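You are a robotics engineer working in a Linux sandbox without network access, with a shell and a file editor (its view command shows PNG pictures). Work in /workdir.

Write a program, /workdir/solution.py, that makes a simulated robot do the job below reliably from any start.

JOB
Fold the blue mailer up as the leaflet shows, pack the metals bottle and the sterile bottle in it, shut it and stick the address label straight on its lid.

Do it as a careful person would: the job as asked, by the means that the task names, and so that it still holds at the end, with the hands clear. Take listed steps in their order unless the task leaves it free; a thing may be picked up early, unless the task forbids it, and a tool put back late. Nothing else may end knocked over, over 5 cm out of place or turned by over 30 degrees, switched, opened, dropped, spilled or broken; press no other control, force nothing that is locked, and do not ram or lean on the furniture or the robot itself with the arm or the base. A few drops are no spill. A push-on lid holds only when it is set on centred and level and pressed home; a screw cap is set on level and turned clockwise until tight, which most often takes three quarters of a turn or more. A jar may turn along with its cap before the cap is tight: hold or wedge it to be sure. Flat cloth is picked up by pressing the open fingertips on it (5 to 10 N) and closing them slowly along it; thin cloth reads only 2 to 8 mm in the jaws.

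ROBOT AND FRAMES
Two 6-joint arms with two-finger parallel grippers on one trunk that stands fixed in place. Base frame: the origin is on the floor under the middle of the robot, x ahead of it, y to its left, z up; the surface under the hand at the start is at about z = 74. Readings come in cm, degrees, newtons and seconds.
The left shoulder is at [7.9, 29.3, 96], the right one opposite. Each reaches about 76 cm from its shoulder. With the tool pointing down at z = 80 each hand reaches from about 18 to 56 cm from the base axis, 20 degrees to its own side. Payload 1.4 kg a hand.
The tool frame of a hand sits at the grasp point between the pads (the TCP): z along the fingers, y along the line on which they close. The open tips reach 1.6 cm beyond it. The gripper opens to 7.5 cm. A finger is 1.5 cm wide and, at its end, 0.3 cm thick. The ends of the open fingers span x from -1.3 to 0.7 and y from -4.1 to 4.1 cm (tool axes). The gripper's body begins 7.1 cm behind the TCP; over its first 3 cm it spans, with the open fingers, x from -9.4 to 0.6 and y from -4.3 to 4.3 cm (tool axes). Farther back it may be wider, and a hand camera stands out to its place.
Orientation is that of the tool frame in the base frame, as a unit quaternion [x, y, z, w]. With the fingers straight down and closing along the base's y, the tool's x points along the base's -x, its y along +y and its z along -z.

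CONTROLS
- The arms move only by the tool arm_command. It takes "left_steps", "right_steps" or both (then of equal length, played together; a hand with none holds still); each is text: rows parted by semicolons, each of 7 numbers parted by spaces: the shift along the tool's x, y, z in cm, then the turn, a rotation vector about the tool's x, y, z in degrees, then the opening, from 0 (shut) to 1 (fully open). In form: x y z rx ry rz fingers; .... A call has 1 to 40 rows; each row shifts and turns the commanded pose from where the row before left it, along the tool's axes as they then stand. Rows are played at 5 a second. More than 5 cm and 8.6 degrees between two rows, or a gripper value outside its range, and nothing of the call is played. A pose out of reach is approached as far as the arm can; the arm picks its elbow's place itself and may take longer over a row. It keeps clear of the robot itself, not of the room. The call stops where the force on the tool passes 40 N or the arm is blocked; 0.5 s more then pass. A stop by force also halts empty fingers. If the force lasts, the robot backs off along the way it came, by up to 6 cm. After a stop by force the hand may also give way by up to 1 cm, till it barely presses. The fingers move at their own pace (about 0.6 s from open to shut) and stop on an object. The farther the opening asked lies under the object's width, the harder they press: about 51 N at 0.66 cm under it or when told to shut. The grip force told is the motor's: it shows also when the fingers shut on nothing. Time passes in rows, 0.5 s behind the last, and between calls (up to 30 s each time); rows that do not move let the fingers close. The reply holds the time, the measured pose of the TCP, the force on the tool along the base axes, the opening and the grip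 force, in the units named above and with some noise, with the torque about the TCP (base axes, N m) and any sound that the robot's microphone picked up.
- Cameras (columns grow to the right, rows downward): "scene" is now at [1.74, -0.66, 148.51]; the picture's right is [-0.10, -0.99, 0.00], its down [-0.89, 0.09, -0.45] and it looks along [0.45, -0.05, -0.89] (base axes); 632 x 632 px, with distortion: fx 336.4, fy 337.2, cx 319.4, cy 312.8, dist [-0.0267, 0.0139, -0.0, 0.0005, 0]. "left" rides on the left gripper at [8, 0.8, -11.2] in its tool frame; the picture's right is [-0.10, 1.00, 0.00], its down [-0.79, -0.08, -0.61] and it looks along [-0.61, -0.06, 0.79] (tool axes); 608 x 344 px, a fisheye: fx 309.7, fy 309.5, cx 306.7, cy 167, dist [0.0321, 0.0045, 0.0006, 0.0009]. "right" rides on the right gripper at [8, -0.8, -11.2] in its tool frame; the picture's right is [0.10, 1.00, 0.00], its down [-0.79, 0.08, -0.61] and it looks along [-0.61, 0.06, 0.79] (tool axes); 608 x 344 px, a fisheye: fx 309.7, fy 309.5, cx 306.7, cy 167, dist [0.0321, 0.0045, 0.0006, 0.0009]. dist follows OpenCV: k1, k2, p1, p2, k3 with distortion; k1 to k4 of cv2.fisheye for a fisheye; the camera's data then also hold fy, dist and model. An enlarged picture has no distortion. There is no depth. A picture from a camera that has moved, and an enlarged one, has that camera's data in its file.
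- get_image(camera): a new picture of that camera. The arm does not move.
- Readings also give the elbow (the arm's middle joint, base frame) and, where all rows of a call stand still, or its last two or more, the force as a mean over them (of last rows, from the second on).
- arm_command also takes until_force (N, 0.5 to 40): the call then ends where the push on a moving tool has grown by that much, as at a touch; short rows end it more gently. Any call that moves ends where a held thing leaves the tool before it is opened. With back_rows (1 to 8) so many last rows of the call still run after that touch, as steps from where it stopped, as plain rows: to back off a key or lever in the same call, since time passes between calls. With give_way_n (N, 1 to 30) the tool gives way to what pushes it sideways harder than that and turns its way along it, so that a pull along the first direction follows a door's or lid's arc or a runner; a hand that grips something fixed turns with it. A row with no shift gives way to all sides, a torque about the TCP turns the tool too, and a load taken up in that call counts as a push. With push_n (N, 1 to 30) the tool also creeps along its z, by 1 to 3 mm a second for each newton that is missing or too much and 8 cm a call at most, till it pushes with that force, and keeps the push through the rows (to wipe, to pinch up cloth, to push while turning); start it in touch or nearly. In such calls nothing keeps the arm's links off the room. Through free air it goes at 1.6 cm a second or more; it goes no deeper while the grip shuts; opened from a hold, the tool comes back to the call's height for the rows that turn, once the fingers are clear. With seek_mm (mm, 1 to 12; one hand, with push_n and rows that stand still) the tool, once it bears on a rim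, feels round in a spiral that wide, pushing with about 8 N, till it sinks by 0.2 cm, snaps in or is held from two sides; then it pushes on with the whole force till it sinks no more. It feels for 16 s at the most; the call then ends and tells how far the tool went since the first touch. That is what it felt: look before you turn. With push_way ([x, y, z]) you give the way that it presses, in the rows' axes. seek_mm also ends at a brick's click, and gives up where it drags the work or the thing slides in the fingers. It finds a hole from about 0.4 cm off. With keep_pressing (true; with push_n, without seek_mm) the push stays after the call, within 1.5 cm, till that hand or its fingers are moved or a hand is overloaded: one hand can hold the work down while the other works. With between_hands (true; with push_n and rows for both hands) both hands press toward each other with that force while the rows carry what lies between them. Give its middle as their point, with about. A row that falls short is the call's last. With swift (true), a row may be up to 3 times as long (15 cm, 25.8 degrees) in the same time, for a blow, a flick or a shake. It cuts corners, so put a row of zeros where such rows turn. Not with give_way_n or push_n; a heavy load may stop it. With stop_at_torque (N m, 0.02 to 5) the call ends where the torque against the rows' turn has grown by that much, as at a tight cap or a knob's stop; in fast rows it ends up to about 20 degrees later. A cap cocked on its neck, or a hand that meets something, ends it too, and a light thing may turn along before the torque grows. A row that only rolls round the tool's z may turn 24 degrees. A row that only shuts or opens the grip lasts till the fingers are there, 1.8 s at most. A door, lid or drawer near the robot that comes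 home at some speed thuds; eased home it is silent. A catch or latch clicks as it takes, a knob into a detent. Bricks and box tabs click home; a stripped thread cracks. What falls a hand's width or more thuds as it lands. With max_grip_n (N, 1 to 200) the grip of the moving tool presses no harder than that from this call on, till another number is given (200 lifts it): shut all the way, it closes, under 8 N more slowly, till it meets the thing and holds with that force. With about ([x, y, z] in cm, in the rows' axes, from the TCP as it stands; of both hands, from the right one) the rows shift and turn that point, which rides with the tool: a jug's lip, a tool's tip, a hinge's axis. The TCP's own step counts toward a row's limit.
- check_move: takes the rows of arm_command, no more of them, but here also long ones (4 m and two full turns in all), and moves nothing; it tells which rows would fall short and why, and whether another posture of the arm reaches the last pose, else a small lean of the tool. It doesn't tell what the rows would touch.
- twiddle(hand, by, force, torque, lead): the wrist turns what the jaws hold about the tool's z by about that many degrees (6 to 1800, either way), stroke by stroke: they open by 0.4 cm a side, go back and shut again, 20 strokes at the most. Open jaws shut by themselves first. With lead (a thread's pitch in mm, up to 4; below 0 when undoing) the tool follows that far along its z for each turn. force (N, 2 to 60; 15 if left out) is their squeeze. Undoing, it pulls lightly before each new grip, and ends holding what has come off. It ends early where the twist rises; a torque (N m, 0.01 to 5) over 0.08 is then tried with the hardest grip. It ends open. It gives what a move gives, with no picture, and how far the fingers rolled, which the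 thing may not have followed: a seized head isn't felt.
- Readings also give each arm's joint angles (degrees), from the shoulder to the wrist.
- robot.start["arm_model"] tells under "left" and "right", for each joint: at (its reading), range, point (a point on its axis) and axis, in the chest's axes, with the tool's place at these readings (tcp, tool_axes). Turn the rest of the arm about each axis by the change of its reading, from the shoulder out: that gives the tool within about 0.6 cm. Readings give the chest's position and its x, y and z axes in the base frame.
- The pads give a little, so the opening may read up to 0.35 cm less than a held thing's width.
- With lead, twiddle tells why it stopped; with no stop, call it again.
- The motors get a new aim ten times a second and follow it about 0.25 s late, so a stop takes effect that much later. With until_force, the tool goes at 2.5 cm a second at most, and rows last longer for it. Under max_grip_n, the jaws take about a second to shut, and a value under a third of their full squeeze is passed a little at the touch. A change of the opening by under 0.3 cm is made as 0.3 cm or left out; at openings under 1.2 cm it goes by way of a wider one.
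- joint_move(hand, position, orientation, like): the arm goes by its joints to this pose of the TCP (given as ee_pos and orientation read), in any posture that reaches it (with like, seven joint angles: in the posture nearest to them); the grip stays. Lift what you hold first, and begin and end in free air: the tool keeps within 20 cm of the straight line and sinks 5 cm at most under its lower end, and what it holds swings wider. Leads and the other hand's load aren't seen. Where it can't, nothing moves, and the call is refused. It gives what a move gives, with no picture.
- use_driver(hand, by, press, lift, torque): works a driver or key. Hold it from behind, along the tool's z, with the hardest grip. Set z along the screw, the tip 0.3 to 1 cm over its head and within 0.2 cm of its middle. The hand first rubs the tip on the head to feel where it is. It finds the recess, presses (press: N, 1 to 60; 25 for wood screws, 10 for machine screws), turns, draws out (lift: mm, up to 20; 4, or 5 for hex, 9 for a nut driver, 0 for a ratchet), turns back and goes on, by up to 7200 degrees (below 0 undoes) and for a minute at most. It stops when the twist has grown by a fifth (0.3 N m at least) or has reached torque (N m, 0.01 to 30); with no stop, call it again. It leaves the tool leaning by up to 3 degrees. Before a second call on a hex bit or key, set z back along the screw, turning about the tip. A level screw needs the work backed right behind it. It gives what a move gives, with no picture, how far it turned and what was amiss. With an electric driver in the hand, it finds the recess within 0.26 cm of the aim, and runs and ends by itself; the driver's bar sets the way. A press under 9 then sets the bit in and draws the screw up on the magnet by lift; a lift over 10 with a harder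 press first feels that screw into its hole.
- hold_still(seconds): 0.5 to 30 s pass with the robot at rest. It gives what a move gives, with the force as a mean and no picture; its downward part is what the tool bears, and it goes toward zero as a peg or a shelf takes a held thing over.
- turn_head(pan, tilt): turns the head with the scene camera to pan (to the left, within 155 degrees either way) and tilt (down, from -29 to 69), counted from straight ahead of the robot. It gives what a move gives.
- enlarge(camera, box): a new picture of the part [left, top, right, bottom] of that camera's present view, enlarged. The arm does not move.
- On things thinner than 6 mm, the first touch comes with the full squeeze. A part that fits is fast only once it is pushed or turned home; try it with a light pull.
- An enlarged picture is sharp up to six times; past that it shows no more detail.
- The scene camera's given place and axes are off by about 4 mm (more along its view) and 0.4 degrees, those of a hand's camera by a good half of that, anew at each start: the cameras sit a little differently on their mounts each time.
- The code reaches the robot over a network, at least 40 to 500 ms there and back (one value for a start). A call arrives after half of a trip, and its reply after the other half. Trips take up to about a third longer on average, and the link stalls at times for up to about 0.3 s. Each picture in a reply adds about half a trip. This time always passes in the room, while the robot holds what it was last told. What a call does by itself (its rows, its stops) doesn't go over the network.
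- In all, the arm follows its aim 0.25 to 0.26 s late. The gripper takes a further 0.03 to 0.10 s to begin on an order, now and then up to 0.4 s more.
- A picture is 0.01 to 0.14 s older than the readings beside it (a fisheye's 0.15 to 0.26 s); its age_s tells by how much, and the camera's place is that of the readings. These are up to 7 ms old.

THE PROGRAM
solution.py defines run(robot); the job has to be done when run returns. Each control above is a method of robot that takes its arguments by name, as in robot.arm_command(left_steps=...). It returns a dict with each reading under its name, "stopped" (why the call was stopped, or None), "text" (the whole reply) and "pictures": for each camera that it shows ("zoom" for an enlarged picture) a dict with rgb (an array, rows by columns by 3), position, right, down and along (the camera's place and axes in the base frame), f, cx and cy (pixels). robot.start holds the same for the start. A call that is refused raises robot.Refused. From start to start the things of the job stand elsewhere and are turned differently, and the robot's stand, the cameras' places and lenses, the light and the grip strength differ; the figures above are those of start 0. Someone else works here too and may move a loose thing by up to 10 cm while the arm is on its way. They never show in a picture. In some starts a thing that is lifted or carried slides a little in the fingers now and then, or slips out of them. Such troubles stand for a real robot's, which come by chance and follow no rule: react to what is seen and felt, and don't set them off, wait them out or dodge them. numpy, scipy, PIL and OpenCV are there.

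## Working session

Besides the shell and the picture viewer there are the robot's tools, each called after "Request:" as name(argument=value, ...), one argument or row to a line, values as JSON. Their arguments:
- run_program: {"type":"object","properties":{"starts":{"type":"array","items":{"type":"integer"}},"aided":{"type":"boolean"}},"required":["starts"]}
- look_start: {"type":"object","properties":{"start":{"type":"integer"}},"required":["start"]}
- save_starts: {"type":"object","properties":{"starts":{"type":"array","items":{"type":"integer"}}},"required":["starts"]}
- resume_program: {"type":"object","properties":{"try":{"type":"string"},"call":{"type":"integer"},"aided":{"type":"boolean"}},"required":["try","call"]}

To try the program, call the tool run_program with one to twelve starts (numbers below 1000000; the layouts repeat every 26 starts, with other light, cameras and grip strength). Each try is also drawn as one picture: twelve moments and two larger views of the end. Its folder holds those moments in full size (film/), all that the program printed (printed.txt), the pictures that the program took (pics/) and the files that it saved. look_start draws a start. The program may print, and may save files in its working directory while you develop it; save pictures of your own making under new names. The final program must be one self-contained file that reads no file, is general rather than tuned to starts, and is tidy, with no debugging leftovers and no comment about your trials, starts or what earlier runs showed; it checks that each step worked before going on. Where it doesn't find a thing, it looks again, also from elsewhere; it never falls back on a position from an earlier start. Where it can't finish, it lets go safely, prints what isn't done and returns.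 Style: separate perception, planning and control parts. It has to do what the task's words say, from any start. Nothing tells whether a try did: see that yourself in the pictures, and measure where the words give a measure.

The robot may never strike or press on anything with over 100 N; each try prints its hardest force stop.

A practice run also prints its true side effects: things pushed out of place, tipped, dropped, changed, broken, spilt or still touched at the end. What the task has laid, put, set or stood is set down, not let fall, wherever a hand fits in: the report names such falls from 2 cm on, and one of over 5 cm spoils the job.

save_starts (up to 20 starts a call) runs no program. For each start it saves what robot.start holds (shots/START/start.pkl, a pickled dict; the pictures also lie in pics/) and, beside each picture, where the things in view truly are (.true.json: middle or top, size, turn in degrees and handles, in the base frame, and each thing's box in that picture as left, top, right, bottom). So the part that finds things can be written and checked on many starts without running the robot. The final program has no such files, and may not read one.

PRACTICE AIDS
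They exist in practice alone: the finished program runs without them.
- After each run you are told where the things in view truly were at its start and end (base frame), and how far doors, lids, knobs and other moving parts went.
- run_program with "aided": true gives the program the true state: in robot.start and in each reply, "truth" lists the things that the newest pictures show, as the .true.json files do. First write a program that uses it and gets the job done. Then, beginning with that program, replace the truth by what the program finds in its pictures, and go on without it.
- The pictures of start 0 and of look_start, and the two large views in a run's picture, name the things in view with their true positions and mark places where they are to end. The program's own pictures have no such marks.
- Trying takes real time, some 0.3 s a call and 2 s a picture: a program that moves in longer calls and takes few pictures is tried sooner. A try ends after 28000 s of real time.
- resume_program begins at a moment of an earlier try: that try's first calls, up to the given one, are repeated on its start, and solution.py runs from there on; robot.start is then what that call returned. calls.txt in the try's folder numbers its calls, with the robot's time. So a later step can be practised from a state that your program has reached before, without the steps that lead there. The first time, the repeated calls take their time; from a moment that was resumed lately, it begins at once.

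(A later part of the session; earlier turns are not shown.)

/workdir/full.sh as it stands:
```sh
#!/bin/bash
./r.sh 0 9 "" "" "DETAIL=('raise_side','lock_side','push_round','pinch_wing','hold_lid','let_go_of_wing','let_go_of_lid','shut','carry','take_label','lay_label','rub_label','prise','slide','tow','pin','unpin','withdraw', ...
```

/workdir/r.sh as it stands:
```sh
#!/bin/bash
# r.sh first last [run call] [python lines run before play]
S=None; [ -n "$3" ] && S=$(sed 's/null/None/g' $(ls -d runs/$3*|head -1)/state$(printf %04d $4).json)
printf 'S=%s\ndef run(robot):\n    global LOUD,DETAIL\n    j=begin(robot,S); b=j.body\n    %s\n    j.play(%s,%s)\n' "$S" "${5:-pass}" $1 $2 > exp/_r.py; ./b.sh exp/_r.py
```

Request:
resume_program(
  try="141_start220",
  call=108,
  aided=true,
)

```text
start 220: the program ran to its end; ended at 1742 s after 735 calls; force stops 2, the hardest at 40 N; side effects: none; picture: runs/143_start220/film.png
truly, at the start (base frame, cm): blue mailer middle [33.8, -8.6, 74.1], turned -50.0 degrees; metals bottle middle [47.0, 21.2, 75.7], turned -152.0 degrees; blue mailer inside top [34.1, -8.3, 74.2], turned -50.0 degrees; sterile bottle middle [37.1, 40.9, 75.7], turned 29.0 degrees; address label middle [38.4, -35.5, 81.5], turned -71.0 degrees; blue mailer front wall middle [27.8, -13.5, 74.1], turned to 0.0 degrees (shut 90.0, open 0.0); blue mailer left back ear middle [32.2, 5.3, 74.1], turned to 0.0 degrees (shut 90.0, open 0.0); blue mailer left lid wing middle [39.1, 9.6, 74.1], turned to 0.0 degrees (shut 90.0, open 0.0); blue mailer back wall middle [39.8, -3.6, 74.1], turned to -0.0 degrees (shut 90.0, open 0.0); blue mailer left inner wall middle [22.6, 4.9, 74.1], turned to 0.0 degrees (shut 90.0, open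 0.0); blue mailer left wall top middle [24.3, 2.8, 74.1], turned to 0.0 degrees (shut 90.0, open 0.0); blue mailer left outer wall middle [26.1, 0.7, 74.1], turned to -0.0 degrees (shut 90.0, open 0.0); blue mailer left front ear middle [20.5, -4.5, 74.1], turned to -0.0 degrees (shut 90.0, open 0.0); blue mailer right outer wall middle [41.6, -17.9, 74.1], turned to 0.0 degrees (shut 90.0, open 0.0); blue mailer right front ear middle [35.4, -22.4, 74.1], turned to -0.0 degrees (shut 90.0, open 0.0); blue mailer right wall top middle [43.3, -20.0, 74.1], turned to 0.0 degrees (shut 90.0, open 0.0)
truly, at the end (base frame, cm): blue mailer middle [43.1, 6.9, 74.1], turned -93.0 degrees; metals bottle middle [44.6, 9.6, 75.9], turned -93.0 degrees; sterile bottle middle [43.0, 4.2, 75.9], turned -93.0 degrees; address label middle [43.0, 4.7, 79.0], turned -93.0 degrees; label feeder middle [42.5, -34.1, 77.7], turned -71.0 degrees; blue mailer right wall top middle [42.6, -2.5, 79.1], turned to 85.9 degrees (shut 90.0, open 0.0); blue mailer left wall top middle [43.6, 16.2, 79.1], turned to 93.0 degrees (shut 90.0, open 0.0); blue mailer right front ear middle [39.6, -2.3, 76.5], turned to 89.5 degrees (shut 90.0, open 0.0); blue mailer left front ear middle [40.6, 16.4, 76.5], turned to 89.5 degrees (shut 90.0, open 0.0); blue mailer right outer wall middle [42.6, -2.7, 76.6], turned to 89.5 degrees (shut 90.0, open 0.0); blue mailer right inner wall middle [42.6, -2.2, 76.7], turned to 93.3 degrees (shut 90.0, open 0.0); blue mailer right lid wing middle [42.6, -1.4, 77.1], turned to 103.2 degrees (shut 90.0, open 0.0); blue mailer left outer wall middle [43.7, 16.5, 76.6], turned to 89.5 degrees (shut 90.0, open 0.0); blue mailer left lid wing middle [43.5, 15.5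, 77.1], turned to 92.4 degrees (shut 90.0, open 0.0); blue mailer left inner wall middle [43.6, 15.9, 76.6], turned to 86.2 degrees (shut 90.0, open 0.0); blue mailer front wall middle [37.8, 7.2, 76.6], turned to 89.3 degrees (shut 90.0, open 0.0)
truly, parts that move: blue mailer front wall turns from 90 (shut) to 0 (open) degrees: 0 at the start, 0 to 162.2 on the way, 89.3 at the end; blue mailer left back ear turns from 90 (shut) to 0 (open) degrees: 0 at the start, -32.6 to 134.3 on the way, 89.5 at the end; blue mailer left lid wing turns from 90 (shut) to 0 (open) degrees: 0 at the start, -2.3 to 172 on the way, 92.4 at the end; blue mailer back wall turns from 90 (shut) to 0 (open) degrees: -0 at the start, -0.2 to 154.8 on the way, 91.2 at the end; blue mailer left inner wall turns from 90 (shut) to 0 (open) degrees: 0 at the start, 0 to 106.7 on the way, 86.2 at the end; blue mailer left wall top turns from 90 (shut) to 0 (open) degrees: 0 at the start, -1.3 to 103.9 on the way, 93 at the end; blue mailer left outer wall turns from 90 (shut) to 0 (open) degrees: -0 at the start, -6.3 to 90.5 on the way, 89.5 at the end; blue mailer left front ear turns from 90 (shut) to 0 (open) degrees: -0 at the start, -71.6 to 154.6 on the way, 89.5 at the end
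THROUGH #843
```

```bash
cd /workdir && grep -n "^ [a-z!]\|^==\|STOP" runs/143_start220/log.txt | cut -c1-150 | head -120
```

```text
1:== 3 raising the front and back walls
18: prise#112-121 left 0.6 25
21: look#123 (33.0 0.9 -95)d[-0.3 -0.1]+0 ov0.98 front=0?
30:  STOP 129 stopped in row 7 (left hand): the force on the tool passed its limit at 40 N (the readings are from after the 
39: prise#123-132 left 0.6 37
42: look#134 (32.9 0.9 -95)d[-0.3 -0.1]+0 ov0.98 front=0?
51:  STOP 140 stopped in row 3 (left hand): the force on the tool passed its limit at 40 N (the readings are from after the 
60: prise#134-143 left 1.1 37
63: look#145 (31.8 1.2 -94)d[-0.3 -0.1]+0 ov0.98 
78: slide#145-153 3/3 -> [ 34.   2. -94.]
81: look#155 (33.2 1.9 -94)d[-0.3 -0.1]-0 ov0.98 
90:  STOP 161 stopped in row 17 (left hand): the held thing left the tool; the commanded pose is now the measured one
102: prise#155-165 left 1.1 37
105: look#167 (33.4 2.0 -94)d[-0.4 -0.1]+1 ov0.98 front=14?
122: prise#167-176 left 0.6 36
125: look#178 (33.4 1.5 -94)d[-0.3 -0.1]+1 ov0.98 LBE=10
142: prise#178-187 left 0.6 42
145: look#189 (33.4 1.3 -94)d[-0.3 -0.1]+0 ov0.98 LBE=22
175: prise#189-205 left 0.6 49
180: look#208 (33.0 1.3 -94)d[-0.7 -0.1]+1 ov0.97 base=19
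199: carry#208-220 metals  left (15, 0, 0, 0) -> [ 45.  52. -90.]
204: find#225 metals  [ 46.  52. -93.] d [-0.6 -0.2] -3
219: slide#225-233 6/6 -> [ 31.  -8. -94.]
224: look#236 (31.3 -6.4 -93)d[-0.5 -0.2]+0 ov0.97 
271: push_round#242-260 left back 0.0
278: look#264 (31.4 -6.5 -94)d[-0.3 -0.1]+0 ov0.98 back=49? lid=0?(-4) LBE=24 LW=21
293: slide#264-272 8/8 -> [ 44.  -4. -94.]
296: look#274 (40.8 -4.4 -96)d[-0.2 -0.1]+0 ov0.98 
311: slide#274-282 3/3 -> [ 44.  -4. -96.]
314: look#284 (43.3 -4.3 -96)d[-0.2 -0.1]+0 ov0.98 
359: push_round#295-310 left front 0.1
366: look#314 (43.2 -4.3 -96)d[-0.3 -0.1]+0 ov0.98 front=90? LFE=-35 RFE=-35
379: tow#314-321 left -> [ 40.   2. -96.]
384: look#324 (40.6 1.7 -96)d[-0.3 -0.1]+0 ov0.98 
421: push_round#330-343 right back 0.0
428: look#347 (39.4 2.0 -100)d[-0.3 -0.1]+0 ov0.95 back=74? LBE=6? LW=-2? RW=1
441: tow#347-354 left -> [ 39.   2. -90.]
444: look#356 (40.2 2.0 -90)d[-0.4 -0.1]+0 ov0.96 
485: push_round#362-377 right back 0.0
492: look#381 (40.3 1.9 -91)d[-0.3 -0.1]+0 ov0.94 back=90? lid=0? LBE=-6? LW=-2 RBE=-14?
494:== 4 turning the ears in
508: tow#381-388 left -> [ 42.  10. -91.]
513: look#391 (42.3 9.6 -90)d[-0.3 -0. ]-0 ov0.94 
550: push_round#397-410 left back ear 0.0
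579: push_round#410-424 left front ear 0.0
586: look#428 (42.3 9.6 -90)d[-0.3 -0. ]-0 ov0.94 front=82? back=76? LFE=80 LBE=71?
626: push_round#434-448 right back ear 0.0
657: push_round#448-463 right front ear 0.0
664: look#467 (42.3 9.5 -90)d[-0.3 -0.1]-0 ov0.95 front=80? back=76? RFE=80 RBE=76?
666:== 5 rolling the side walls
679: tow#467-474 right -> [ 42.  14. -90.]
684: look#477 (42.1 13.7 -90)d[-0.4 -0.1]+1 ov0.97 
735: look#503 (42.6 19.7 -91)d[-0.4 -0.1]+0 ov0.96 RO=51?(59) RT=34(25) RI=2(69)
754: carry#503-515 sterile left (15, 0, 0, 0) -> [ 33.  52. -90.]
759: find#520 sterile [ 34.  52. -91.] d [-0.5 -0.3] -1
772: tow#520-527 left -> [ 43.  16. -91.]
777: look#530 (43.7 16.1 -92)d[-0.4 -0. ]+0 ov0.96 RI=1(60)
840: lock_side#548-561 right clicks 2
843: look#563 (44.4 17.4 -91)d[-0.4 -0. ]-0 ov0.97 RO=89
862: carry#563-575 metals  left (15, 0, 0, 0) -> [  51.   52. -120.]
867: find#580 metals  [  51.   51. -121.] d [-0.6 -0.3] -2
886: carry#580-592 sterile left (15, 0, 0, 0) -> [ 33.  44. -90.]
889: find#596 sterile [ 33.  44. -93.] d [-0.5 -0.2] -4
930:  STOP 618 stopped in row 7 (left hand): the held thing left the tool; the commanded pose is now the measured one
949: lock_side#620-625 left clicks 2
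952: look#627 (45.1 16.3 -93)d[-0.4 -0.1]+0 ov0.97 LO=90
954:== 6 folding the wings and the tuck flap
967: tow#627-634 right -> [ 41.   6. -93.]
972: look#637 (40.8 6.2 -93)d[-0.4 -0. ]+0 ov0.93 
980: hold_lid#637-641 left 0.10/52
1006: push_round#641-650 right tuck 0.0
1032: pinch_wing#650-659 right 0.38/51
1037: let_go_of_lid#659-661 left
1063: pinch_wing#661-670 left 0.38/51
1080: look#679 (42.2 7.1 -91)d[-0.3 -0. ]+0 ov0.97 LW=92 RW=104(111)
1083: side#682 lid=0(2) tuck=59(57)
1085:== 7 packing the bottles
1090: find#687 metals  [  51.   51. -122.] d [-0.5 -0.3] -3
1091: find#688 sterile [ 33.  44. -93.] d [-0.5 -0.2] -4
1110: carry#688-700 sterile left (15, 0, 0, 0) -> [ 39.  52. -90.]
1113: find#704 metals  [  51.   51. -121.] d [-0.5 -0.4] -2
1114: find#705 sterile [ 39.  52. -94.] d [-0.5 -0.2] -4
1115: look#706 (42.2 7.1 -91)d[-0.3 -0. ]+0 ov0.97 
1134: carry#706-718 sterile left (34, 0, -15, 0) -> [ 42.   4. -91.]
1137: find#722 metals  [  51.   51. -121.] d [-0.5 -0.4] -2
1138: find#723 sterile [ 42.   4. -90.] d [-0.3 -0.1] 1
1139: look#724 (42.2 7.1 -91)d[-0.3 -0. ]+0 ov0.97 
1158: carry#724-736 metals  left (40, 0, 0, 0) -> [ 43.  10. -91.]
1161: find#740 metals  [ 44.  10. -90.] d [-0.3 -0.1] 1
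1162: find#741 sterile [ 42.   4. -90.] d [-0.3 -0.1] 1
1163: look#742 (42.2 7.1 -91)d[-0.3 -0. ]+0 ov0.97 
1165:== 8 shutting the lid
1168: side#745 lid=0(3) tuck=59(54)
1187: look#756 (41.5 6.8 -91)d[-0.4 -0. ]+0 ov0.97 lid=32
1190: side#759 lid=32(32) tuck=60(48)
1204: shift#759-765 -> [ 44.   6. -91.]
1209: look#768 (44.3 5.9 -91)d[-0.3 -0.1]+0 ov0.97 tuck=60(49)
1268: shut#768-798 left
1273: look#801 (42.8 6.7 -93)d[-0.4 -0. ]+0 ov0.97 lid=92?(65) RW=103(92)
1276: side#804 lid=92(87) tuck=88?(81)
1278:== 9 sticking the label on
1283: label#809 exp [ 38.2 -36.  290. ] 7.5 seen [ 38.3 -35.8 289. ] true [38.4, -35.5, 81.5] -71.0 0  on box [42.4 -2.6  7.5] 22
1284: find#809 label [ 38. -36. 289.] d [-0.1 -0.3] 0
1295: take_label#809-816 (np.float64(-15.0), np.float64(60.0))
1298: label#818 exp [ 38.3 -35.8 289. ] 7.5 seen None true [43.0, 4.9, 85.2] -93.0 26  on box [ 1.9 -0.1 11.2] 0
1301: label#821 exp [ 42.9   4.7 -93. ] 10.4 seen [ 43.1   4.7 -93. ] true [42.9, 4.7, 84.5] -93.0 27  on box [ 2.  -0.2 10.5] 0
1304: label#823 exp [ 42.9   4.7 -93. ] 10.4 seen [ 42.4   4.5 -93.5] true [42.9, 4.5, 84.2] -94.0 27  on box [ 2.2 -0.2 10.2] -1
1339: look#842 (42.8 6.8 -93)d[-0.3 -0.1]+0 ov0.97 RW=103(92)
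1340: label#843 exp [ 42.7   4.8 -92.8] 5.1 seen [ 42.7   4.6 -92.8] true [43.0, 4.7, 79.0] -93.0 2  on box [2.2 0.  5. ] 0
```

```bash
cd /workdir && rm -rf p_144 && cp -r p p_144 && ./full.sh
```

```text
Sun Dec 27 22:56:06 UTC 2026
```

Request:
run_program(
  starts=[232,233,234,235,236,237,238,239,240,241,242,243],
  aided=true,
)

```text
start 232: the program ran to its end; ended at 1359 s after 657 calls; force stops 0; side effects: none; picture: runs/144_start232/film.png
truly, at the start (base frame, cm): blue mailer middle [50.1, 5.5, 74.1], turned -130.0 degrees; metals bottle middle [49.0, 29.4, 75.7], turned 84.0 degrees; blue mailer inside top [50.4, 5.3, 74.2], turned -130.0 degrees; sterile bottle middle [57.2, 40.4, 75.7], turned -76.0 degrees; address label middle [63.7, -25.1, 81.5], turned -96.0 degrees; blue mailer right inner wall middle [38.8, -7.8, 74.1], turned to 0.0 degrees (shut 90.0, open 0.0); blue mailer right wall top middle [40.5, -5.8, 74.1], turned to 0.0 degrees (shut 90.0, open 0.0); blue mailer right outer wall middle [42.3, -3.7, 74.1], turned to 0.0 degrees (shut 90.0, open 0.0); blue mailer right front ear middle [36.8, 1.6, 74.1], turned to -0.0 degrees (shut 90.0, open 0.0); blue mailer front wall middle [44.2, 10.6, 74.1], turned to 0.0 degrees (shut 90.0, open 0.0); blue mailer right back ear middle [48.4, -8.3, 74.1], turned to 0.0 degrees (shut 90.0, open 0.0); blue mailer left front ear middle [51.8, 19.3, 74.1], turned to -0.0 degrees (shut 90.0, open 0.0); blue mailer right lid wing middle [55.2, -12.7, 74.1], turned to 0.0 degrees (shut 90.0, open 0.0); blue mailer left outer wall middle [58.0, 14.7, 74.1], turned to 0.0 degrees (shut 90.0, open 0.0); blue mailer left wall top middle [59.7, 16.8, 74.1], turned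 to 0.0 degrees (shut 90.0, open 0.0); blue mailer back wall middle [56.1, 0.5, 74.1], turned to -0.0 degrees (shut 90.0, open 0.0)
truly, at the end (base frame, cm): blue mailer middle [41.4, 4.3, 74.1], turned -88.0 degrees; metals bottle middle [41.3, 7.2, 75.9], turned 94.0 degrees; address label middle [41.6, 2.4, 79.0], turned -89.0 degrees; blue mailer left wall top middle [41.0, 13.7, 79.1], turned to 94.8 degrees (shut 90.0, open 0.0); blue mailer right wall top middle [41.7, -5.0, 79.1], turned to 83.0 degrees (shut 90.0, open 0.0); blue mailer left front ear middle [38.0, 13.6, 76.5], turned to 89.5 degrees (shut 90.0, open 0.0); blue mailer right front ear middle [38.6, -5.1, 76.5], turned to 89.5 degrees (shut 90.0, open 0.0); blue mailer left outer wall middle [41.0, 13.9, 76.6], turned to 89.5 degrees (shut 90.0, open 0.0); blue mailer right outer wall middle [41.7, -5.2, 76.6], turned to 89.5 degrees (shut 90.0, open 0.0); blue mailer left lid wing middle [41.0, 13.0, 77.1], turned to 92.6 degrees (shut 90.0, open 0.0); blue mailer left inner wall middle [41.0, 13.4, 76.6], turned to 84.4 degrees (shut 90.0, open 0.0); blue mailer right inner wall middle [41.7, -4.7, 76.7], turned to 96.1 degrees (shut 90.0, open 0.0); blue mailer right lid wing middle [41.6, -4.2, 77.1], turned to 97.6 degrees (shut 90.0, open 0.0); blue mailer lid middle [41.4, 4.3, 78.9], turned to 91.3 degrees (shut 90.0, open 0.0); blue mailer front wall middle [36.0, 4.2, 76.6], turned to 89.4 degrees (shut 90.0, open 0.0); blue mailer tuck flap middle [36.2, 4.2, 76.5], turned to 88.2 degrees (shut 90.0, open 0.0)
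truly, parts that move: blue mailer right inner wall turns from 90 (shut) to 0 (open) degrees: 0 at the start, -0.1 to 125.8 on the way, 96.1 at the end; blue mailer right wall top turns from 90 (shut) to 0 (open) degrees: 0 at the start, -0.1 to 87.2 on the way, 83 at the end; blue mailer right outer wall turns from 90 (shut) to 0 (open) degrees: 0 at the start, -0.1 to 90.6 on the way, 89.5 at the end; blue mailer right front ear turns from 90 (shut) to 0 (open) degrees: -0 at the start, -17.9 to 151.8 on the way, 89.5 at the end; blue mailer front wall turns from 90 (shut) to 0 (open) degrees: 0 at the start, 0 to 145.7 on the way, 89.4 at the end; blue mailer right back ear turns from 90 (shut) to 0 (open) degrees: 0 at the start, -31.1 to 148 on the way, 89.5 at the end; blue mailer left front ear turns from 90 (shut) to 0 (open) degrees: -0 at the start, -17.9 to 146.3 on the way, 89.5 at the end; blue mailer right lid wing turns from 90 (shut) to 0 (open) degrees: 0 at the start, 0 to 172 on the way, 97.6 at the end
THROUGH #657

start 233: the program ran to its end; ended at 1450 s after 710 calls; force stops 0; side effects: none; picture: runs/144_start233/film.png
truly, at the start (base frame, cm): blue mailer middle [42.2, 1.9, 74.1], turned -36.0 degrees; metals bottle middle [38.3, 40.2, 75.7], turned -14.0 degrees; blue mailer inside top [42.4, 2.2, 74.2], turned -36.0 degrees; sterile bottle middle [50.0, 31.6, 75.7], turned 79.0 degrees; address label middle [46.5, -23.9, 81.5], turned -123.0 degrees; blue mailer front wall middle [37.6, -4.4, 74.1], turned to 0.0 degrees (shut 90.0, open 0.0); blue mailer left back ear middle [37.2, 14.9, 74.1], turned to 0.0 degrees (shut 90.0, open 0.0); blue mailer left lid wing middle [42.8, 20.8, 74.1], turned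 to 0.0 degrees (shut 90.0, open 0.0); blue mailer left inner wall middle [28.0, 12.1, 74.1], turned to 0.0 degrees (shut 90.0, open 0.0); blue mailer left wall top middle [30.2, 10.6, 74.1], turned to 0.0 degrees (shut 90.0, open 0.0); blue mailer left front ear middle [28.3, 2.5, 74.1], turned to -0.0 degrees (shut 90.0, open 0.0); blue mailer left outer wall middle [32.4, 9.0, 74.1], turned to -0.0 degrees (shut 90.0, open 0.0); blue mailer right front ear middle [47.1, -11.1, 74.1], turned to -0.0 degrees (shut 90.0, open 0.0); blue mailer back wall middle [46.8, 8.2, 74.1], turned to -0.0 degrees (shut 90.0, open 0.0); blue mailer lid middle [51.3, 14.4, 74.1], turned to -0.0 degrees (shut 90.0, open 0.0); blue mailer right outer wall middle [52.0, -5.2, 74.1], turned to 0.0 degrees (shut 90.0, open 0.0)
truly, at the end (base frame, cm): blue mailer middle [41.7, -0.8, 74.1], turned -89.0 degrees; address label middle [42.2, -2.9, 79.1], turned -89.0 degrees; label feeder middle [50.1, -26.3, 77.7], turned -123.0 degrees; blue mailer right wall top middle [41.9, -10.1, 79.1], turned to 95.5 degrees (shut 90.0, open 0.0); blue mailer left wall top middle [41.6, 8.6, 79.1], turned to 85.2 degrees (shut 90.0, open 0.0); blue mailer right front ear middle [38.9, -10.2, 76.5], turned to 89.5 degrees (shut 90.0, open 0.0); blue mailer left front ear middle [38.5, 8.5, 76.5], turned to 89.5 degrees (shut 90.0, open 0.0); blue mailer right outer wall middle [41.9, -10.4, 76.6], turned to 89.5 degrees (shut 90.0, open 0.0); blue mailer left outer wall middle [41.5, 8.8, 76.6], turned to 89.5 degrees (shut 90.0, open 0.0); blue mailer right lid wing middle [41.8, -9.4, 77.1], turned to 94.1 degrees (shut 90.0, open 0.0); blue mailer right inner wall middle [41.9, -9.9, 76.6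], turned to 83.7 degrees (shut 90.0, open 0.0); blue mailer left inner wall middle [41.6, 8.3, 76.7], turned to 94.0 degrees (shut 90.0, open 0.0); blue mailer left lid wing middle [41.4, 7.6, 77.1], turned to 101.7 degrees (shut 90.0, open 0.0); blue mailer front wall middle [36.4, -0.9, 76.6], turned to 89.2 degrees (shut 90.0, open 0.0); blue mailer tuck flap middle [36.6, -0.9, 76.5], turned to 88.5 degrees (shut 90.0, open 0.0); blue mailer lid middle [41.7, -0.8, 78.9], turned to 91.0 degrees (shut 90.0, open 0.0)
truly, parts that move: blue mailer front wall turns from 90 (shut) to 0 (open) degrees: 0 at the start, 0 to 159.3 on the way, 89.2 at the end; blue mailer left back ear turns from 90 (shut) to 0 (open) degrees: 0 at the start, -35.4 to 140.7 on the way, 89.5 at the end; blue mailer left lid wing turns from 90 (shut) to 0 (open) degrees: 0 at the start, 0 to 172 on the way, 101.7 at the end; blue mailer left inner wall turns from 90 (shut) to 0 (open) degrees: 0 at the start, 0 to 126.3 on the way, 94 at the end; blue mailer left wall top turns from 90 (shut) to 0 (open) degrees: 0 at the start, -1 to 87.5 on the way, 85.2 at the end; blue mailer left front ear turns from 90 (shut) to 0 (open) degrees: -0 at the start, -60.3 to 152.4 on the way, 89.5 at the end; blue mailer left outer wall turns from 90 (shut) to 0 (open) degrees: -0 at the start, -5 to 90.6 on the way, 89.5 at the end; blue mailer right front ear turns from 90 (shut) to 0 (open) degrees: -0 at the start, -60.3 to 156 on the way, 89.5 at the end
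THROUGH #710

start 234: the program ran to its end; ended at 1477 s after 704 calls; force stops 0; side effects: none; picture: runs/144_start234/film.png
truly, at the start (base frame, cm): blue mailer middle [49.7, -5.7, 74.1], turned 129.0 degrees; metals bottle middle [36.6, 24.2, 75.7], turned 110.0 degrees; blue mailer inside top [49.4, -6.0, 74.2], turned 129.0 degrees; sterile bottle middle [46.5, 24.4, 75.7], turned -51.0 degrees; address label middle [41.4, -35.8, 81.5], turned -98.0 degrees; blue mailer right inner wall middle [38.6, 7.9, 74.1], turned to 0.0 degrees (shut 90.0, open 0.0); blue mailer right wall top middle [40.3, 5.8, 74.1], turned to 0.0 degrees (shut 90.0, open 0.0); blue mailer right outer wall middle [42.1, 3.7, 74.1], turned to 0.0 degrees (shut 90.0, open 0.0); blue mailer right back ear middle [36.4, -1.5, 74.1], turned to 0.0 degrees (shut 90.0, open 0.0); blue mailer tuck flap middle [31.9, -20.1, 74.1], turned to -0.0 degrees (shut 90.0, open 0.0); blue mailer right lid wing middle [30.8, -7.4, 74.1], turned to 0.0 degrees (shut 90.0, open 0.0); blue mailer lid middle [37.6, -15.5, 74.1], turned to -0.0 degrees (shut 90.0, open 0.0); blue mailer right front ear middle [48.3, 8.1, 74.1], turned to -0.0 degrees (shut 90.0, open 0.0); blue mailer back wall middle [43.6, -10.7, 74.1], turned to -0.0 degrees (shut 90.0, open 0.0); blue mailer left lid wing middle [44.1, -23.8, 74.1], turned to 0.0 degrees (shut 90.0, open 0.0); blue mailer left back ear middle [51.0, -19.6, 74.1], turned to 0.0 degrees (shut 90.0, open 0.0)
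truly, at the end (base frame, cm): blue mailer middle [42.3, 9.3, 74.1], turned -92.0 degrees; metals bottle middle [42.9, 12.1, 75.9], turned 88.0 degrees; address label middle [42.3, 7.2, 79.0], turned -94.0 degrees; blue mailer right wall top middle [42.0, 0.0, 79.1], turned to 85.0 degrees (shut 90.0, open 0.0); blue mailer left wall top middle [42.7, 18.7, 79.1], turned to 86.8 degrees (shut 90.0, open 0.0); blue mailer right front ear middle [38.9, 0.1, 76.5], turned to 89.5 degrees (shut 90.0, open 0.0); blue mailer left front ear middle [39.7, 18.8, 76.5], turned to 89.5 degrees (shut 90.0, open 0.0); blue mailer right outer wall middle [42.0, -0.2, 76.6], turned to 89.5 degrees (shut 90.0, open 0.0); blue mailer right inner wall middle [42.0, 0.3, 76.7], turned to 94.2 degrees (shut 90.0, open 0.0); blue mailer right lid wing middle [41.9, 0.7, 77.1], turned to 92.3 degrees (shut 90.0, open 0.0); blue mailer left outer wall middle [42.7, 18.9, 76.6], turned to 89.5 degrees (shut 90.0, open 0.0); blue mailer left inner wall middle [42.7, 18.4, 76.7], turned to 92.3 degrees (shut 90.0, open 0.0); blue mailer left lid wing middle [42.6, 17.7, 77.1], turned to 102.9 degrees (shut 90.0, open 0.0); label feeder middle [45.7, -36.3, 77.7], turned -98.0 degrees; blue mailer front wall middle [37.0, 9.6, 76.6], turned to 89.3 degrees (shut 90.0, open 0.0); blue mailer tuck flap middle [37.2, 9.5, 76.5], turned to 88.2 degrees (shut 90.0, open 0.0)
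truly, parts that move: blue mailer right inner wall turns from 90 (shut) to 0 (open) degrees: 0 at the start, 0 to 126.5 on the way, 94.2 at the end; blue mailer right wall top turns from 90 (shut) to 0 (open) degrees: 0 at the start, 0 to 87.3 on the way, 85 at the end; blue mailer right outer wall turns from 90 (shut) to 0 (open) degrees: 0 at the start, -5.2 to 90.6 on the way, 89.5 at the end; blue mailer right back ear turns from 90 (shut) to 0 (open) degrees: 0 at the start, -28.3 to 145.4 on the way, 89.5 at the end; blue mailer tuck flap turns from 90 (shut) to 0 (open) degrees: -0 at the start, -1.2 to 119.9 on the way, 88.2 at the end; blue mailer right lid wing turns from 90 (shut) to 0 (open) degrees: 0 at the start, 0 to 172 on the way, 92.3 at the end; blue mailer lid turns from 90 (shut) to 0 (open) degrees: -0 at the start, -22.9 to 91.5 on the way, 91.2 at the end; blue mailer right front ear turns from 90 (shut) to 0 (open) degrees: -0 at the start, -25.9 to 154.8 on the way, 89.5 at the end
THROUGH #704

start 235: the program ran to its end; ended at 1639 s after 780 calls; force stops 0; side effects: none; picture: runs/144_start235/film.png
truly, at the start (base frame, cm): blue mailer middle [45.6, -7.4, 74.1], turned -111.0 degrees; metals bottle middle [53.3, 21.8, 75.7], turned -35.0 degrees; blue mailer inside top [46.0, -7.6, 74.2], turned -111.0 degrees; sterile bottle middle [62.7, 16.3, 75.7], turned -4.0 degrees; address label middle [58.2, -35.3, 81.5], turned -103.0 degrees; blue mailer right front ear middle [34.2, -15.5, 74.1], turned to -0.0 degrees (shut 90.0, open 0.0); blue mailer front wall middle [38.4, -4.6, 74.1], turned to 0.0 degrees (shut 90.0, open 0.0); blue mailer right outer wall middle [41.2, -18.7, 74.1], turned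 to 0.0 degrees (shut 90.0, open 0.0); blue mailer right wall top middle [40.2, -21.2, 74.1], turned to 0.0 degrees (shut 90.0, open 0.0); blue mailer right inner wall middle [39.2, -23.7, 74.1], turned to 0.0 degrees (shut 90.0, open 0.0); blue mailer right back ear middle [48.5, -21.0, 74.1], turned to 0.0 degrees (shut 90.0, open 0.0); blue mailer left front ear middle [42.7, 6.2, 74.1], turned to -0.0 degrees (shut 90.0, open 0.0); blue mailer back wall middle [52.9, -10.3, 74.1], turned to -0.0 degrees (shut 90.0, open 0.0); blue mailer left outer wall middle [50.0, 3.8, 74.1], turned to -0.0 degrees (shut 90.0, open 0.0); blue mailer left wall top middle [51.0, 6.4, 74.1], turned to 0.0 degrees (shut 90.0, open 0.0); blue mailer right lid wing middle [56.3, -23.0, 74.1], turned to 0.0 degrees (shut 90.0, open 0.0)
truly, at the end (base frame, cm): blue mailer middle [43.0, 2.3, 74.1], turned -92.0 degrees; metals bottle middle [44.3, 4.9, 75.9], turned -89.0 degrees; address label middle [43.0, 0.2, 79.0], turned -92.0 degrees; blue mailer right wall top middle [42.7, -7.1, 79.1], turned to 88.9 degrees (shut 90.0, open 0.0); blue mailer left wall top middle [43.3, 11.7, 79.1], turned to 94.8 degrees (shut 90.0, open 0.0); blue mailer left front ear middle [40.3, 11.7, 76.5], turned to 89.5 degrees (shut 90.0, open 0.0); blue mailer right front ear middle [39.7, -7.0, 76.5], turned to 89.5 degrees (shut 90.0, open 0.0); blue mailer right outer wall middle [42.7, -7.3, 76.6], turned to 89.5 degrees (shut 90.0, open 0.0); blue mailer left outer wall middle [43.3, 11.9, 76.6], turned to 89.5 degrees (shut 90.0, open 0.0); blue mailer right inner wall middle [42.7, -6.8, 76.7], turned to 90.3 degrees (shut 90.0, open 0.0); blue mailer right lid wing middle [42.6, -6.2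, 77.1], turned to 98.3 degrees (shut 90.0, open 0.0); blue mailer left inner wall middle [43.3, 11.4, 76.6], turned to 84.3 degrees (shut 90.0, open 0.0); blue mailer left lid wing middle [43.2, 10.6, 77.1], turned to 103.1 degrees (shut 90.0, open 0.0); blue mailer front wall middle [37.7, 2.5, 76.6], turned to 89.3 degrees (shut 90.0, open 0.0); blue mailer tuck flap middle [37.9, 2.4, 76.5], turned to 88.4 degrees (shut 90.0, open 0.0); blue mailer lid middle [43.0, 2.3, 78.9], turned to 91.1 degrees (shut 90.0, open 0.0)
truly, parts that move: blue mailer right front ear turns from 90 (shut) to 0 (open) degrees: -0 at the start, -74.4 to 149.6 on the way, 89.5 at the end; blue mailer front wall turns from 90 (shut) to 0 (open) degrees: 0 at the start, 0 to 162.2 on the way, 89.3 at the end; blue mailer right outer wall turns from 90 (shut) to 0 (open) degrees: 0 at the start, 0 to 90.6 on the way, 89.5 at the end; blue mailer right wall top turns from 90 (shut) to 0 (open) degrees: 0 at the start, -0.1 to 91.8 on the way, 88.9 at the end; blue mailer right inner wall turns from 90 (shut) to 0 (open) degrees: 0 at the start, 0 to 125.5 on the way, 90.3 at the end; blue mailer right back ear turns from 90 (shut) to 0 (open) degrees: 0 at the start, -41.1 to 149 on the way, 89.5 at the end; blue mailer left front ear turns from 90 (shut) to 0 (open) degrees: -0 at the start, -74.4 to 156 on the way, 89.5 at the end; blue mailer back wall turns from 90 (shut) to 0 (open) degrees: -0 at the start, -0.3 to 157 on the way, 91.2 at the end
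THROUGH #780

start 236: the program ran to its end; ended at 1266 s after 617 calls; force stops 0; side effects: none; picture: runs/144_start236/film.png
truly, at the start (base frame, cm): blue mailer middle [39.0, -13.9, 74.1], turned -94.0 degrees; metals bottle middle [41.4, 19.5, 75.7], turned -75.0 degrees; blue mailer inside top [39.4, -13.9, 74.2], turned -94.0 degrees; sterile bottle middle [54.9, 20.7, 75.7], turned -139.0 degrees; address label middle [55.4, -36.9, 81.5], turned -125.0 degrees; blue mailer right front ear middle [30.6, -25.0, 74.1], turned to -0.0 degrees (shut 90.0, open 0.0); blue mailer right outer wall middle [38.2, -26.0, 74.1], turned to 0.0 degrees (shut 90.0, open 0.0); blue mailer left inner wall middle [40.3, 3.6, 74.1], turned to 0.0 degrees (shut 90.0, open 0.0); blue mailer right wall top middle [38.0, -28.7, 74.1], turned to 0.0 degrees (shut 90.0, open 0.0); blue mailer left front ear middle [32.3, -1.8, 74.1], turned to -0.0 degrees (shut 90.0, open 0.0); blue mailer front wall middle [31.3, -13.3, 74.1], turned to 0.0 degrees (shut 90.0, open 0.0); blue mailer left wall top middle [40.1, 0.9, 74.1], turned to 0.0 degrees (shut 90.0, open 0.0); blue mailer right inner wall middle [37.8, -31.4, 74.1], turned to 0.0 degrees (shut 90.0, open 0.0); blue mailer left outer wall middle [39.9, -1.8, 74.1], turned to 0.0 degrees (shut 90.0, open 0.0); blue mailer right back ear middle [45.8, -26.1, 74.1], turned to 0.0 degrees (shut 90.0, open 0.0); blue mailer back wall middle [46.8, -14.5, 74.1], turned to -0.0 degrees (shut 90.0, open 0.0)
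truly, at the end (base frame, cm): blue mailer middle [40.7, 7.5, 74.1], turned -90.0 degrees; metals bottle middle [40.6, 4.9, 75.9], turned -89.0 degrees; sterile bottle middle [40.1, 10.9, 75.9], turned -90.0 degrees; address label middle [41.2, 5.5, 79.0], turned -91.0 degrees; blue mailer right wall top middle [40.7, -1.9, 79.1], turned to 83.0 degrees (shut 90.0, open 0.0); blue mailer left wall top middle [40.6, 16.9, 79.1], turned to 89.5 degrees (shut 90.0, open 0.0); blue mailer right front ear middle [37.7, -1.9, 76.5], turned to 89.5 degrees (shut 90.0, open 0.0); blue mailer left front ear middle [37.6, 16.8, 76.5], turned to 89.5 degrees (shut 90.0, open 0.0); blue mailer right outer wall middle [40.7, -2.1, 76.6], turned to 89.5 degrees (shut 90.0, open 0.0); blue mailer left outer wall middle [40.6, 17.1, 76.6], turned to 89.5 degrees (shut 90.0, open 0.0); blue mailer right inner wall middle [40.7, -1.6, 76.7], turned to 96.1 degrees (shut 90.0, open 0.0); blue mailer left lid wing middle [40.5, 16.2, 77.1], turned to 91.6 degrees (shut 90.0, open 0.0); blue mailer left inner wall middle [40.6, 16.6, 76.7], turned to 89.6 degrees (shut 90.0, open 0.0); blue mailer right lid wing middle [40.6, -0.8, 77.1], turned to 103.2 degrees (shut 90.0, open 0.0); blue mailer lid middle [40.7, 7.5, 78.9], turned to 91.1 degrees (shut 90.0, open 0.0); blue mailer front wall middle [35.3, 7.5, 76.6], turned to 89.3 degrees (shut 90.0, open 0.0)
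truly, parts that move: blue mailer right front ear turns from 90 (shut) to 0 (open) degrees: -0 at the start, -57.5 to 159.7 on the way, 89.5 at the end; blue mailer right outer wall turns from 90 (shut) to 0 (open) degrees: 0 at the start, -0.1 to 91.8 on the way, 89.5 at the end; blue mailer left inner wall turns from 90 (shut) to 0 (open) degrees: 0 at the start, 0 to 103 on the way, 89.6 at the end; blue mailer right wall top turns from 90 (shut) to 0 (open) degrees: 0 at the start, 0 to 87.2 on the way, 83 at the end; blue mailer left front ear turns from 90 (shut) to 0 (open) degrees: -0 at the start, -57.5 to 146.7 on the way, 89.5 at the end; blue mailer front wall turns from 90 (shut) to 0 (open) degrees: 0 at the start, 0 to 156.8 on the way, 89.3 at the end; blue mailer left wall top turns from 90 (shut) to 0 (open) degrees: 0 at the start, -1.2 to 104 on the way, 89.5 at the end; blue mailer right inner wall turns from 90 (shut) to 0 (open) degrees: 0 at the start, 0 to 125.2 on the way, 96.1 at the end
THROUGH #617

start 237: the program ran to its end; ended at 1605 s after 708 calls; force stops 0; side effects: none; picture: runs/144_start237/film.png
truly, at the start (base frame, cm): blue mailer middle [46.2, -5.0, 74.1], turned 95.0 degrees; metals bottle middle [33.2, 21.1, 75.7], turned -41.0 degrees; blue mailer inside top [45.8, -5.0, 74.2], turned 95.0 degrees; sterile bottle middle [43.4, 32.2, 75.7], turned 148.0 degrees; address label middle [32.9, -32.7, 81.5], turned -109.0 degrees; blue mailer left lid wing middle [31.5, -16.9, 74.1], turned to 0.0 degrees (shut 90.0, open 0.0); blue mailer lid middle [30.8, -6.3, 74.1], turned to -0.0 degrees (shut 90.0, open 0.0); blue mailer right lid wing middle [29.7, 4.2, 74.1], turned to 0.0 degrees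 (shut 90.0, open 0.0); blue mailer right back ear middle [37.6, 6.0, 74.1], turned to 0.0 degrees (shut 90.0, open 0.0); blue mailer back wall middle [38.5, -5.6, 74.1], turned to -0.0 degrees (shut 90.0, open 0.0); blue mailer tuck flap middle [23.5, -6.9, 74.1], turned to -0.0 degrees (shut 90.0, open 0.0); blue mailer left back ear middle [39.6, -17.2, 74.1], turned to 0.0 degrees (shut 90.0, open 0.0); blue mailer right inner wall middle [44.7, 12.5, 74.1], turned to 0.0 degrees (shut 90.0, open 0.0); blue mailer right wall top middle [45.0, 9.8, 74.1], turned to 0.0 degrees (shut 90.0, open 0.0); blue mailer right outer wall middle [45.2, 7.1, 74.1], turned to 0.0 degrees (shut 90.0, open 0.0); blue mailer left outer wall middle [47.3, -17.0, 74.1], turned to 0.0 degrees (shut 90.0, open 0.0)
truly, at the end (base frame, cm): blue mailer middle [42.4, -0.4, 74.1], turned -92.0 degrees; address label middle [41.9, -2.4, 79.0], turned -88.0 degrees; label feeder middle [37.0, -34.1, 77.7], turned -109.0 degrees; blue mailer left wall top middle [42.7, 9.0, 79.1], turned to 86.6 degrees (shut 90.0, open 0.0); blue mailer right wall top middle [42.1, -9.8, 79.1], turned to 94.2 degrees (shut 90.0, open 0.0); blue mailer left front ear middle [39.6, 9.0, 76.5], turned to 89.5 degrees (shut 90.0, open 0.0); blue mailer right front ear middle [39.1, -9.7, 76.5], turned to 89.5 degrees (shut 90.0, open 0.0); blue mailer right outer wall middle [42.1, -10.0, 76.6], turned to 89.5 degrees (shut 90.0, open 0.0); blue mailer left outer wall middle [42.7, 9.2, 76.6], turned to 89.5 degrees (shut 90.0, open 0.0); blue mailer left inner wall middle [42.7, 8.7, 76.7], turned to 92.6 degrees (shut 90.0, open 0.0); blue mailer right inner wall middle [42.1, -9.5, 76.6], turned to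 85.0 degrees (shut 90.0, open 0.0); blue mailer right lid wing middle [42.1, -9.0, 77.1], turned to 93.9 degrees (shut 90.0, open 0.0); blue mailer left lid wing middle [42.5, 7.9, 77.1], turned to 102.6 degrees (shut 90.0, open 0.0); blue mailer front wall middle [37.1, -0.3, 76.6], turned to 89.3 degrees (shut 90.0, open 0.0); blue mailer tuck flap middle [37.3, -0.3, 76.5], turned to 88.3 degrees (shut 90.0, open 0.0); blue mailer lid middle [42.4, -0.4, 78.9], turned to 91.2 degrees (shut 90.0, open 0.0)
truly, parts that move: blue mailer left lid wing turns from 90 (shut) to 0 (open) degrees: 0 at the start, 0 to 172 on the way, 102.6 at the end; blue mailer lid turns from 90 (shut) to 0 (open) degrees: -0 at the start, -16.9 to 91.2 on the way, 91.2 at the end; blue mailer right lid wing turns from 90 (shut) to 0 (open) degrees: 0 at the start, 0 to 172 on the way, 93.9 at the end; blue mailer right back ear turns from 90 (shut) to 0 (open) degrees: 0 at the start, -27.8 to 145.3 on the way, 89.5 at the end; blue mailer back wall turns from 90 (shut) to 0 (open) degrees: -0 at the start, -0.1 to 153.8 on the way, 91.1 at the end; blue mailer tuck flap turns from 90 (shut) to 0 (open) degrees: -0 at the start, -0 to 115.2 on the way, 88.3 at the end; blue mailer left back ear turns from 90 (shut) to 0 (open) degrees: 0 at the start, -28 to 140.5 on the way, 89.5 at the end; blue mailer right inner wall turns from 90 (shut) to 0 (open) degrees: 0 at the start, 0 to 109.5 on the way, 85 at the end
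THROUGH #708

start 238: the program ran to its end; ended at 232 s after 127 calls; force stops 0; side effects: none; picture: runs/144_start238/film.png
truly, at the start (base frame, cm): blue mailer middle [49.1, -1.5, 74.1], turned -63.0 degrees; metals bottle middle [40.4, 31.6, 75.7], turned -50.0 degrees; blue mailer inside top [49.5, -1.3, 74.2], turned -63.0 degrees; sterile bottle middle [60.6, 31.9, 75.7], turned -68.0 degrees; address label middle [36.5, -35.7, 81.5], turned -75.0 degrees; blue mailer left front ear middle [37.0, 5.4, 74.1], turned to -0.0 degrees (shut 90.0, open 0.0); blue mailer left inner wall middle [41.1, 14.1, 74.1], turned to 0.0 degrees (shut 90.0, open 0.0); blue mailer front wall middle [42.2, -5.0, 74.1], turned to 0.0 degrees (shut 90.0, open 0.0); blue mailer left wall top middle [42.3, 11.7, 74.1], turned to -0.0 degrees (shut 90.0, open 0.0); blue mailer left outer wall middle [43.6, 9.3, 74.1], turned to 0.0 degrees (shut 90.0, open 0.0); blue mailer right front ear middle [47.6, -15.3, 74.1], turned to -0.0 degrees (shut 90.0, open 0.0); blue mailer left back ear middle [50.6, 12.4, 74.1], turned to 0.0 degrees (shut 90.0, open 0.0); label feeder middle [40.6, -34.6, 77.7], turned -75.0 degrees; blue mailer right outer wall middle [54.6, -12.2, 74.1], turned to -0.0 degrees (shut 90.0, open 0.0); blue mailer left lid wing middle [58.2, 15.1, 74.1], turned to 0.0 degrees (shut 90.0, open 0.0); blue mailer right wall top middle [55.9, -14.6, 74.1], turned to 0.0 degrees (shut 90.0, open 0.0)
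truly, at the end (base frame, cm): blue mailer middle [41.8, 1.9, 74.1], turned -89.0 degrees; metals bottle middle [40.4, 31.6, 75.7], turned -50.0 degrees; blue mailer inside top [42.2, 1.9, 74.2], turned -89.0 degrees; sterile bottle middle [60.6, 31.9, 75.7], turned -68.0 degrees; address label middle [36.5, -35.7, 81.5], turned -75.0 degrees; label feeder middle [40.6, -34.6, 77.7], turned -75.0 degrees; blue mailer left inner wall middle [41.5, 19.5, 74.1], turned to -0.0 degrees (shut 90.0, open 0.0); blue mailer left front ear middle [34.0, 13.4, 74.1], turned to 0.4 degrees (shut 90.0, open 0.0); blue mailer left wall top middle [41.5, 16.8, 74.1], turned to -0.0 degrees (shut 90.0, open 0.0); blue mailer right inner wall middle [42.2, -15.6, 74.1], turned to 0.0 degrees (shut 90.0, open 0.0); blue mailer left outer wall middle [41.6, 14.0, 74.1], turned to 0.0 degrees (shut 90.0, open 0.0); blue mailer right front ear middle [34.4, -9.8, 74.1], turned to 0.2 degrees (shut 90.0, open 0.0); blue mailer right wall top middle [42.1, -12.9, 74.1], turned to 0.0 degrees (shut 90.0, open 0.0); blue mailer right outer wall middle [42.1, -10.2, 74.1], turned to 0.1 degrees (shut 90.0, open 0.0); blue mailer left back ear middle [49.2, 13.7, 74.1], turned to 0.2 degrees (shut 90.0, open 0.0)
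truly, parts that move: blue mailer left front ear turns from 90 (shut) to 0 (open) degrees: -0 at the start, -0 to 0.4 on the way, 0.4 at the end; blue mailer left inner wall turns from 90 (shut) to 0 (open) degrees: 0 at the start, 0 to 0.1 on the way, -0 at the end; blue mailer front wall turns from 90 (shut) to 0 (open) degrees: 0 at the start, 0 to 0.1 on the way, 0 at the end; blue mailer left wall top turns from 90 (shut) to 0 (open) degrees: -0 at the start, -0.1 to -0 on the way, -0 at the end; blue mailer left outer wall turns from 90 (shut) to 0 (open) degrees: 0 at the start, 0 to 0 on the way, 0 at the end; blue mailer right front ear turns from 90 (shut) to 0 (open) degrees: -0 at the start, -0 to 0.2 on the way, 0.2 at the end; blue mailer left back ear turns from 90 (shut) to 0 (open) degrees: 0 at the start, 0 to 0.2 on the way, 0.2 at the end; blue mailer right outer wall turns from 90 (shut) to 0 (open) degrees: -0 at the start, -0 to 0.1 on the way, 0.1 at the end
GAVE UP 2 checking the arms against the blank #127 the left camera does not find the blank

start 239: the program ran to its end; ended at 1425 s after 667 calls; force stops 1, the hardest at 40 N; side effects: none; picture: runs/144_start239/film.png
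truly, at the start (base frame, cm): blue mailer middle [44.2, -9.9, 74.1], turned 21.0 degrees; metals bottle middle [63.3, 6.9, 75.7], turned 6.0 degrees; blue mailer inside top [44.1, -9.5, 74.2], turned 21.0 degrees; sterile bottle middle [50.4, 18.4, 75.7], turned 141.0 degrees; address label middle [41.7, -38.7, 81.5], turned -121.0 degrees; blue mailer left front ear middle [36.2, -21.2, 74.1], turned to -0.0 degrees (shut 90.0, open 0.0); blue mailer left outer wall middle [32.9, -14.3, 74.1], turned to -0.0 degrees (shut 90.0, open 0.0); blue mailer left wall top middle [30.4, -15.3, 74.1], turned to 0.0 degrees (shut 90.0, open 0.0); blue mailer left inner wall middle [27.9, -16.3, 74.1], turned to 0.0 degrees (shut 90.0, open 0.0); blue mailer front wall middle [47.0, -17.1, 74.1], turned to 0.0 degrees (shut 90.0, open 0.0); blue mailer left back ear middle [30.6, -7.0, 74.1], turned to 0.0 degrees (shut 90.0, open 0.0); blue mailer left lid wing middle [28.6, 0.9, 74.1], turned to 0.0 degrees (shut 90.0, open 0.0); blue mailer back wall middle [41.4, -2.6, 74.1], turned to -0.0 degrees (shut 90.0, open 0.0); blue mailer tuck flap middle [35.9, 11.4, 74.1], turned to -0.0 degrees (shut 90.0, open 0.0); blue mailer lid middle [38.6, 4.5, 74.1], turned to -0.0 degrees (shut 90.0, open 0.0); label feeder middle [45.3, -40.9, 77.7], turned -121.0 degrees
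truly, at the end (base frame, cm): blue mailer middle [42.0, 8.3, 74.1], turned -90.0 degrees; metals bottle middle [42.8, 5.3, 75.9], turned 91.0 degrees; sterile bottle middle [42.8, 11.1, 75.9], turned 90.0 degrees; address label middle [42.2, 5.7, 79.0], turned -91.0 degrees; blue mailer left wall top middle [42.0, 17.7, 79.1], turned to 94.7 degrees (shut 90.0, open 0.0); blue mailer right wall top middle [42.0, -1.1, 79.1], turned to 87.1 degrees (shut 90.0, open 0.0); blue mailer left front ear middle [39.0, 17.7, 76.5], turned to 89.5 degrees (shut 90.0, open 0.0); blue mailer right front ear middle [39.0, -1.0, 76.5], turned to 89.5 degrees (shut 90.0, open 0.0); blue mailer left outer wall middle [42.0, 17.9, 76.6], turned to 89.5 degrees (shut 90.0, open 0.0); blue mailer right outer wall middle [42.0, -1.3, 76.6], turned to 89.5 degrees (shut 90.0, open 0.0); blue mailer left lid wing middle [41.9, 17.0, 77.1], turned to 92.2 degrees (shut 90.0, open 0.0); blue mailer left inner wall middle [42.0, 17.4, 76.6], turned to 84.4 degrees (shut 90.0, open 0.0); blue mailer right inner wall middle [42.0, -0.8, 76.7], turned to 92.0 degrees (shut 90.0, open 0.0); blue mailer right lid wing middle [41.9, 0.0, 77.1], turned to 102.5 degrees (shut 90.0, open 0.0); label feeder middle [45.3, -40.9, 77.7], turned -121.0 degrees; blue mailer lid middle [42.0, 8.3, 78.9], turned to 91.2 degrees (shut 90.0, open 0.0)
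truly, parts that move: blue mailer left front ear turns from 90 (shut) to 0 (open) degrees: -0 at the start, -23 to 143.2 on the way, 89.5 at the end; blue mailer left outer wall turns from 90 (shut) to 0 (open) degrees: -0 at the start, -5.5 to 90.5 on the way, 89.5 at the end; blue mailer left wall top turns from 90 (shut) to 0 (open) degrees: 0 at the start, -1 to 103.1 on the way, 94.7 at the end; blue mailer left inner wall turns from 90 (shut) to 0 (open) degrees: 0 at the start, 0 to 98.4 on the way, 84.4 at the end; blue mailer front wall turns from 90 (shut) to 0 (open) degrees: 0 at the start, 0 to 147.4 on the way, 89.4 at the end; blue mailer left back ear turns from 90 (shut) to 0 (open) degrees: 0 at the start, -29.9 to 138.3 on the way, 89.5 at the end; blue mailer left lid wing turns from 90 (shut) to 0 (open) degrees: 0 at the start, -0.2 to 172 on the way, 92.2 at the end; blue mailer back wall turns from 90 (shut) to 0 (open) degrees: -0 at the start, -0.2 to 154.2 on the way, 91.1 at the end
THROUGH #667

start 240: the program ran to its end; ended at 1633 s after 702 calls; force stops 0; side effects: none; picture: runs/144_start240/film.png
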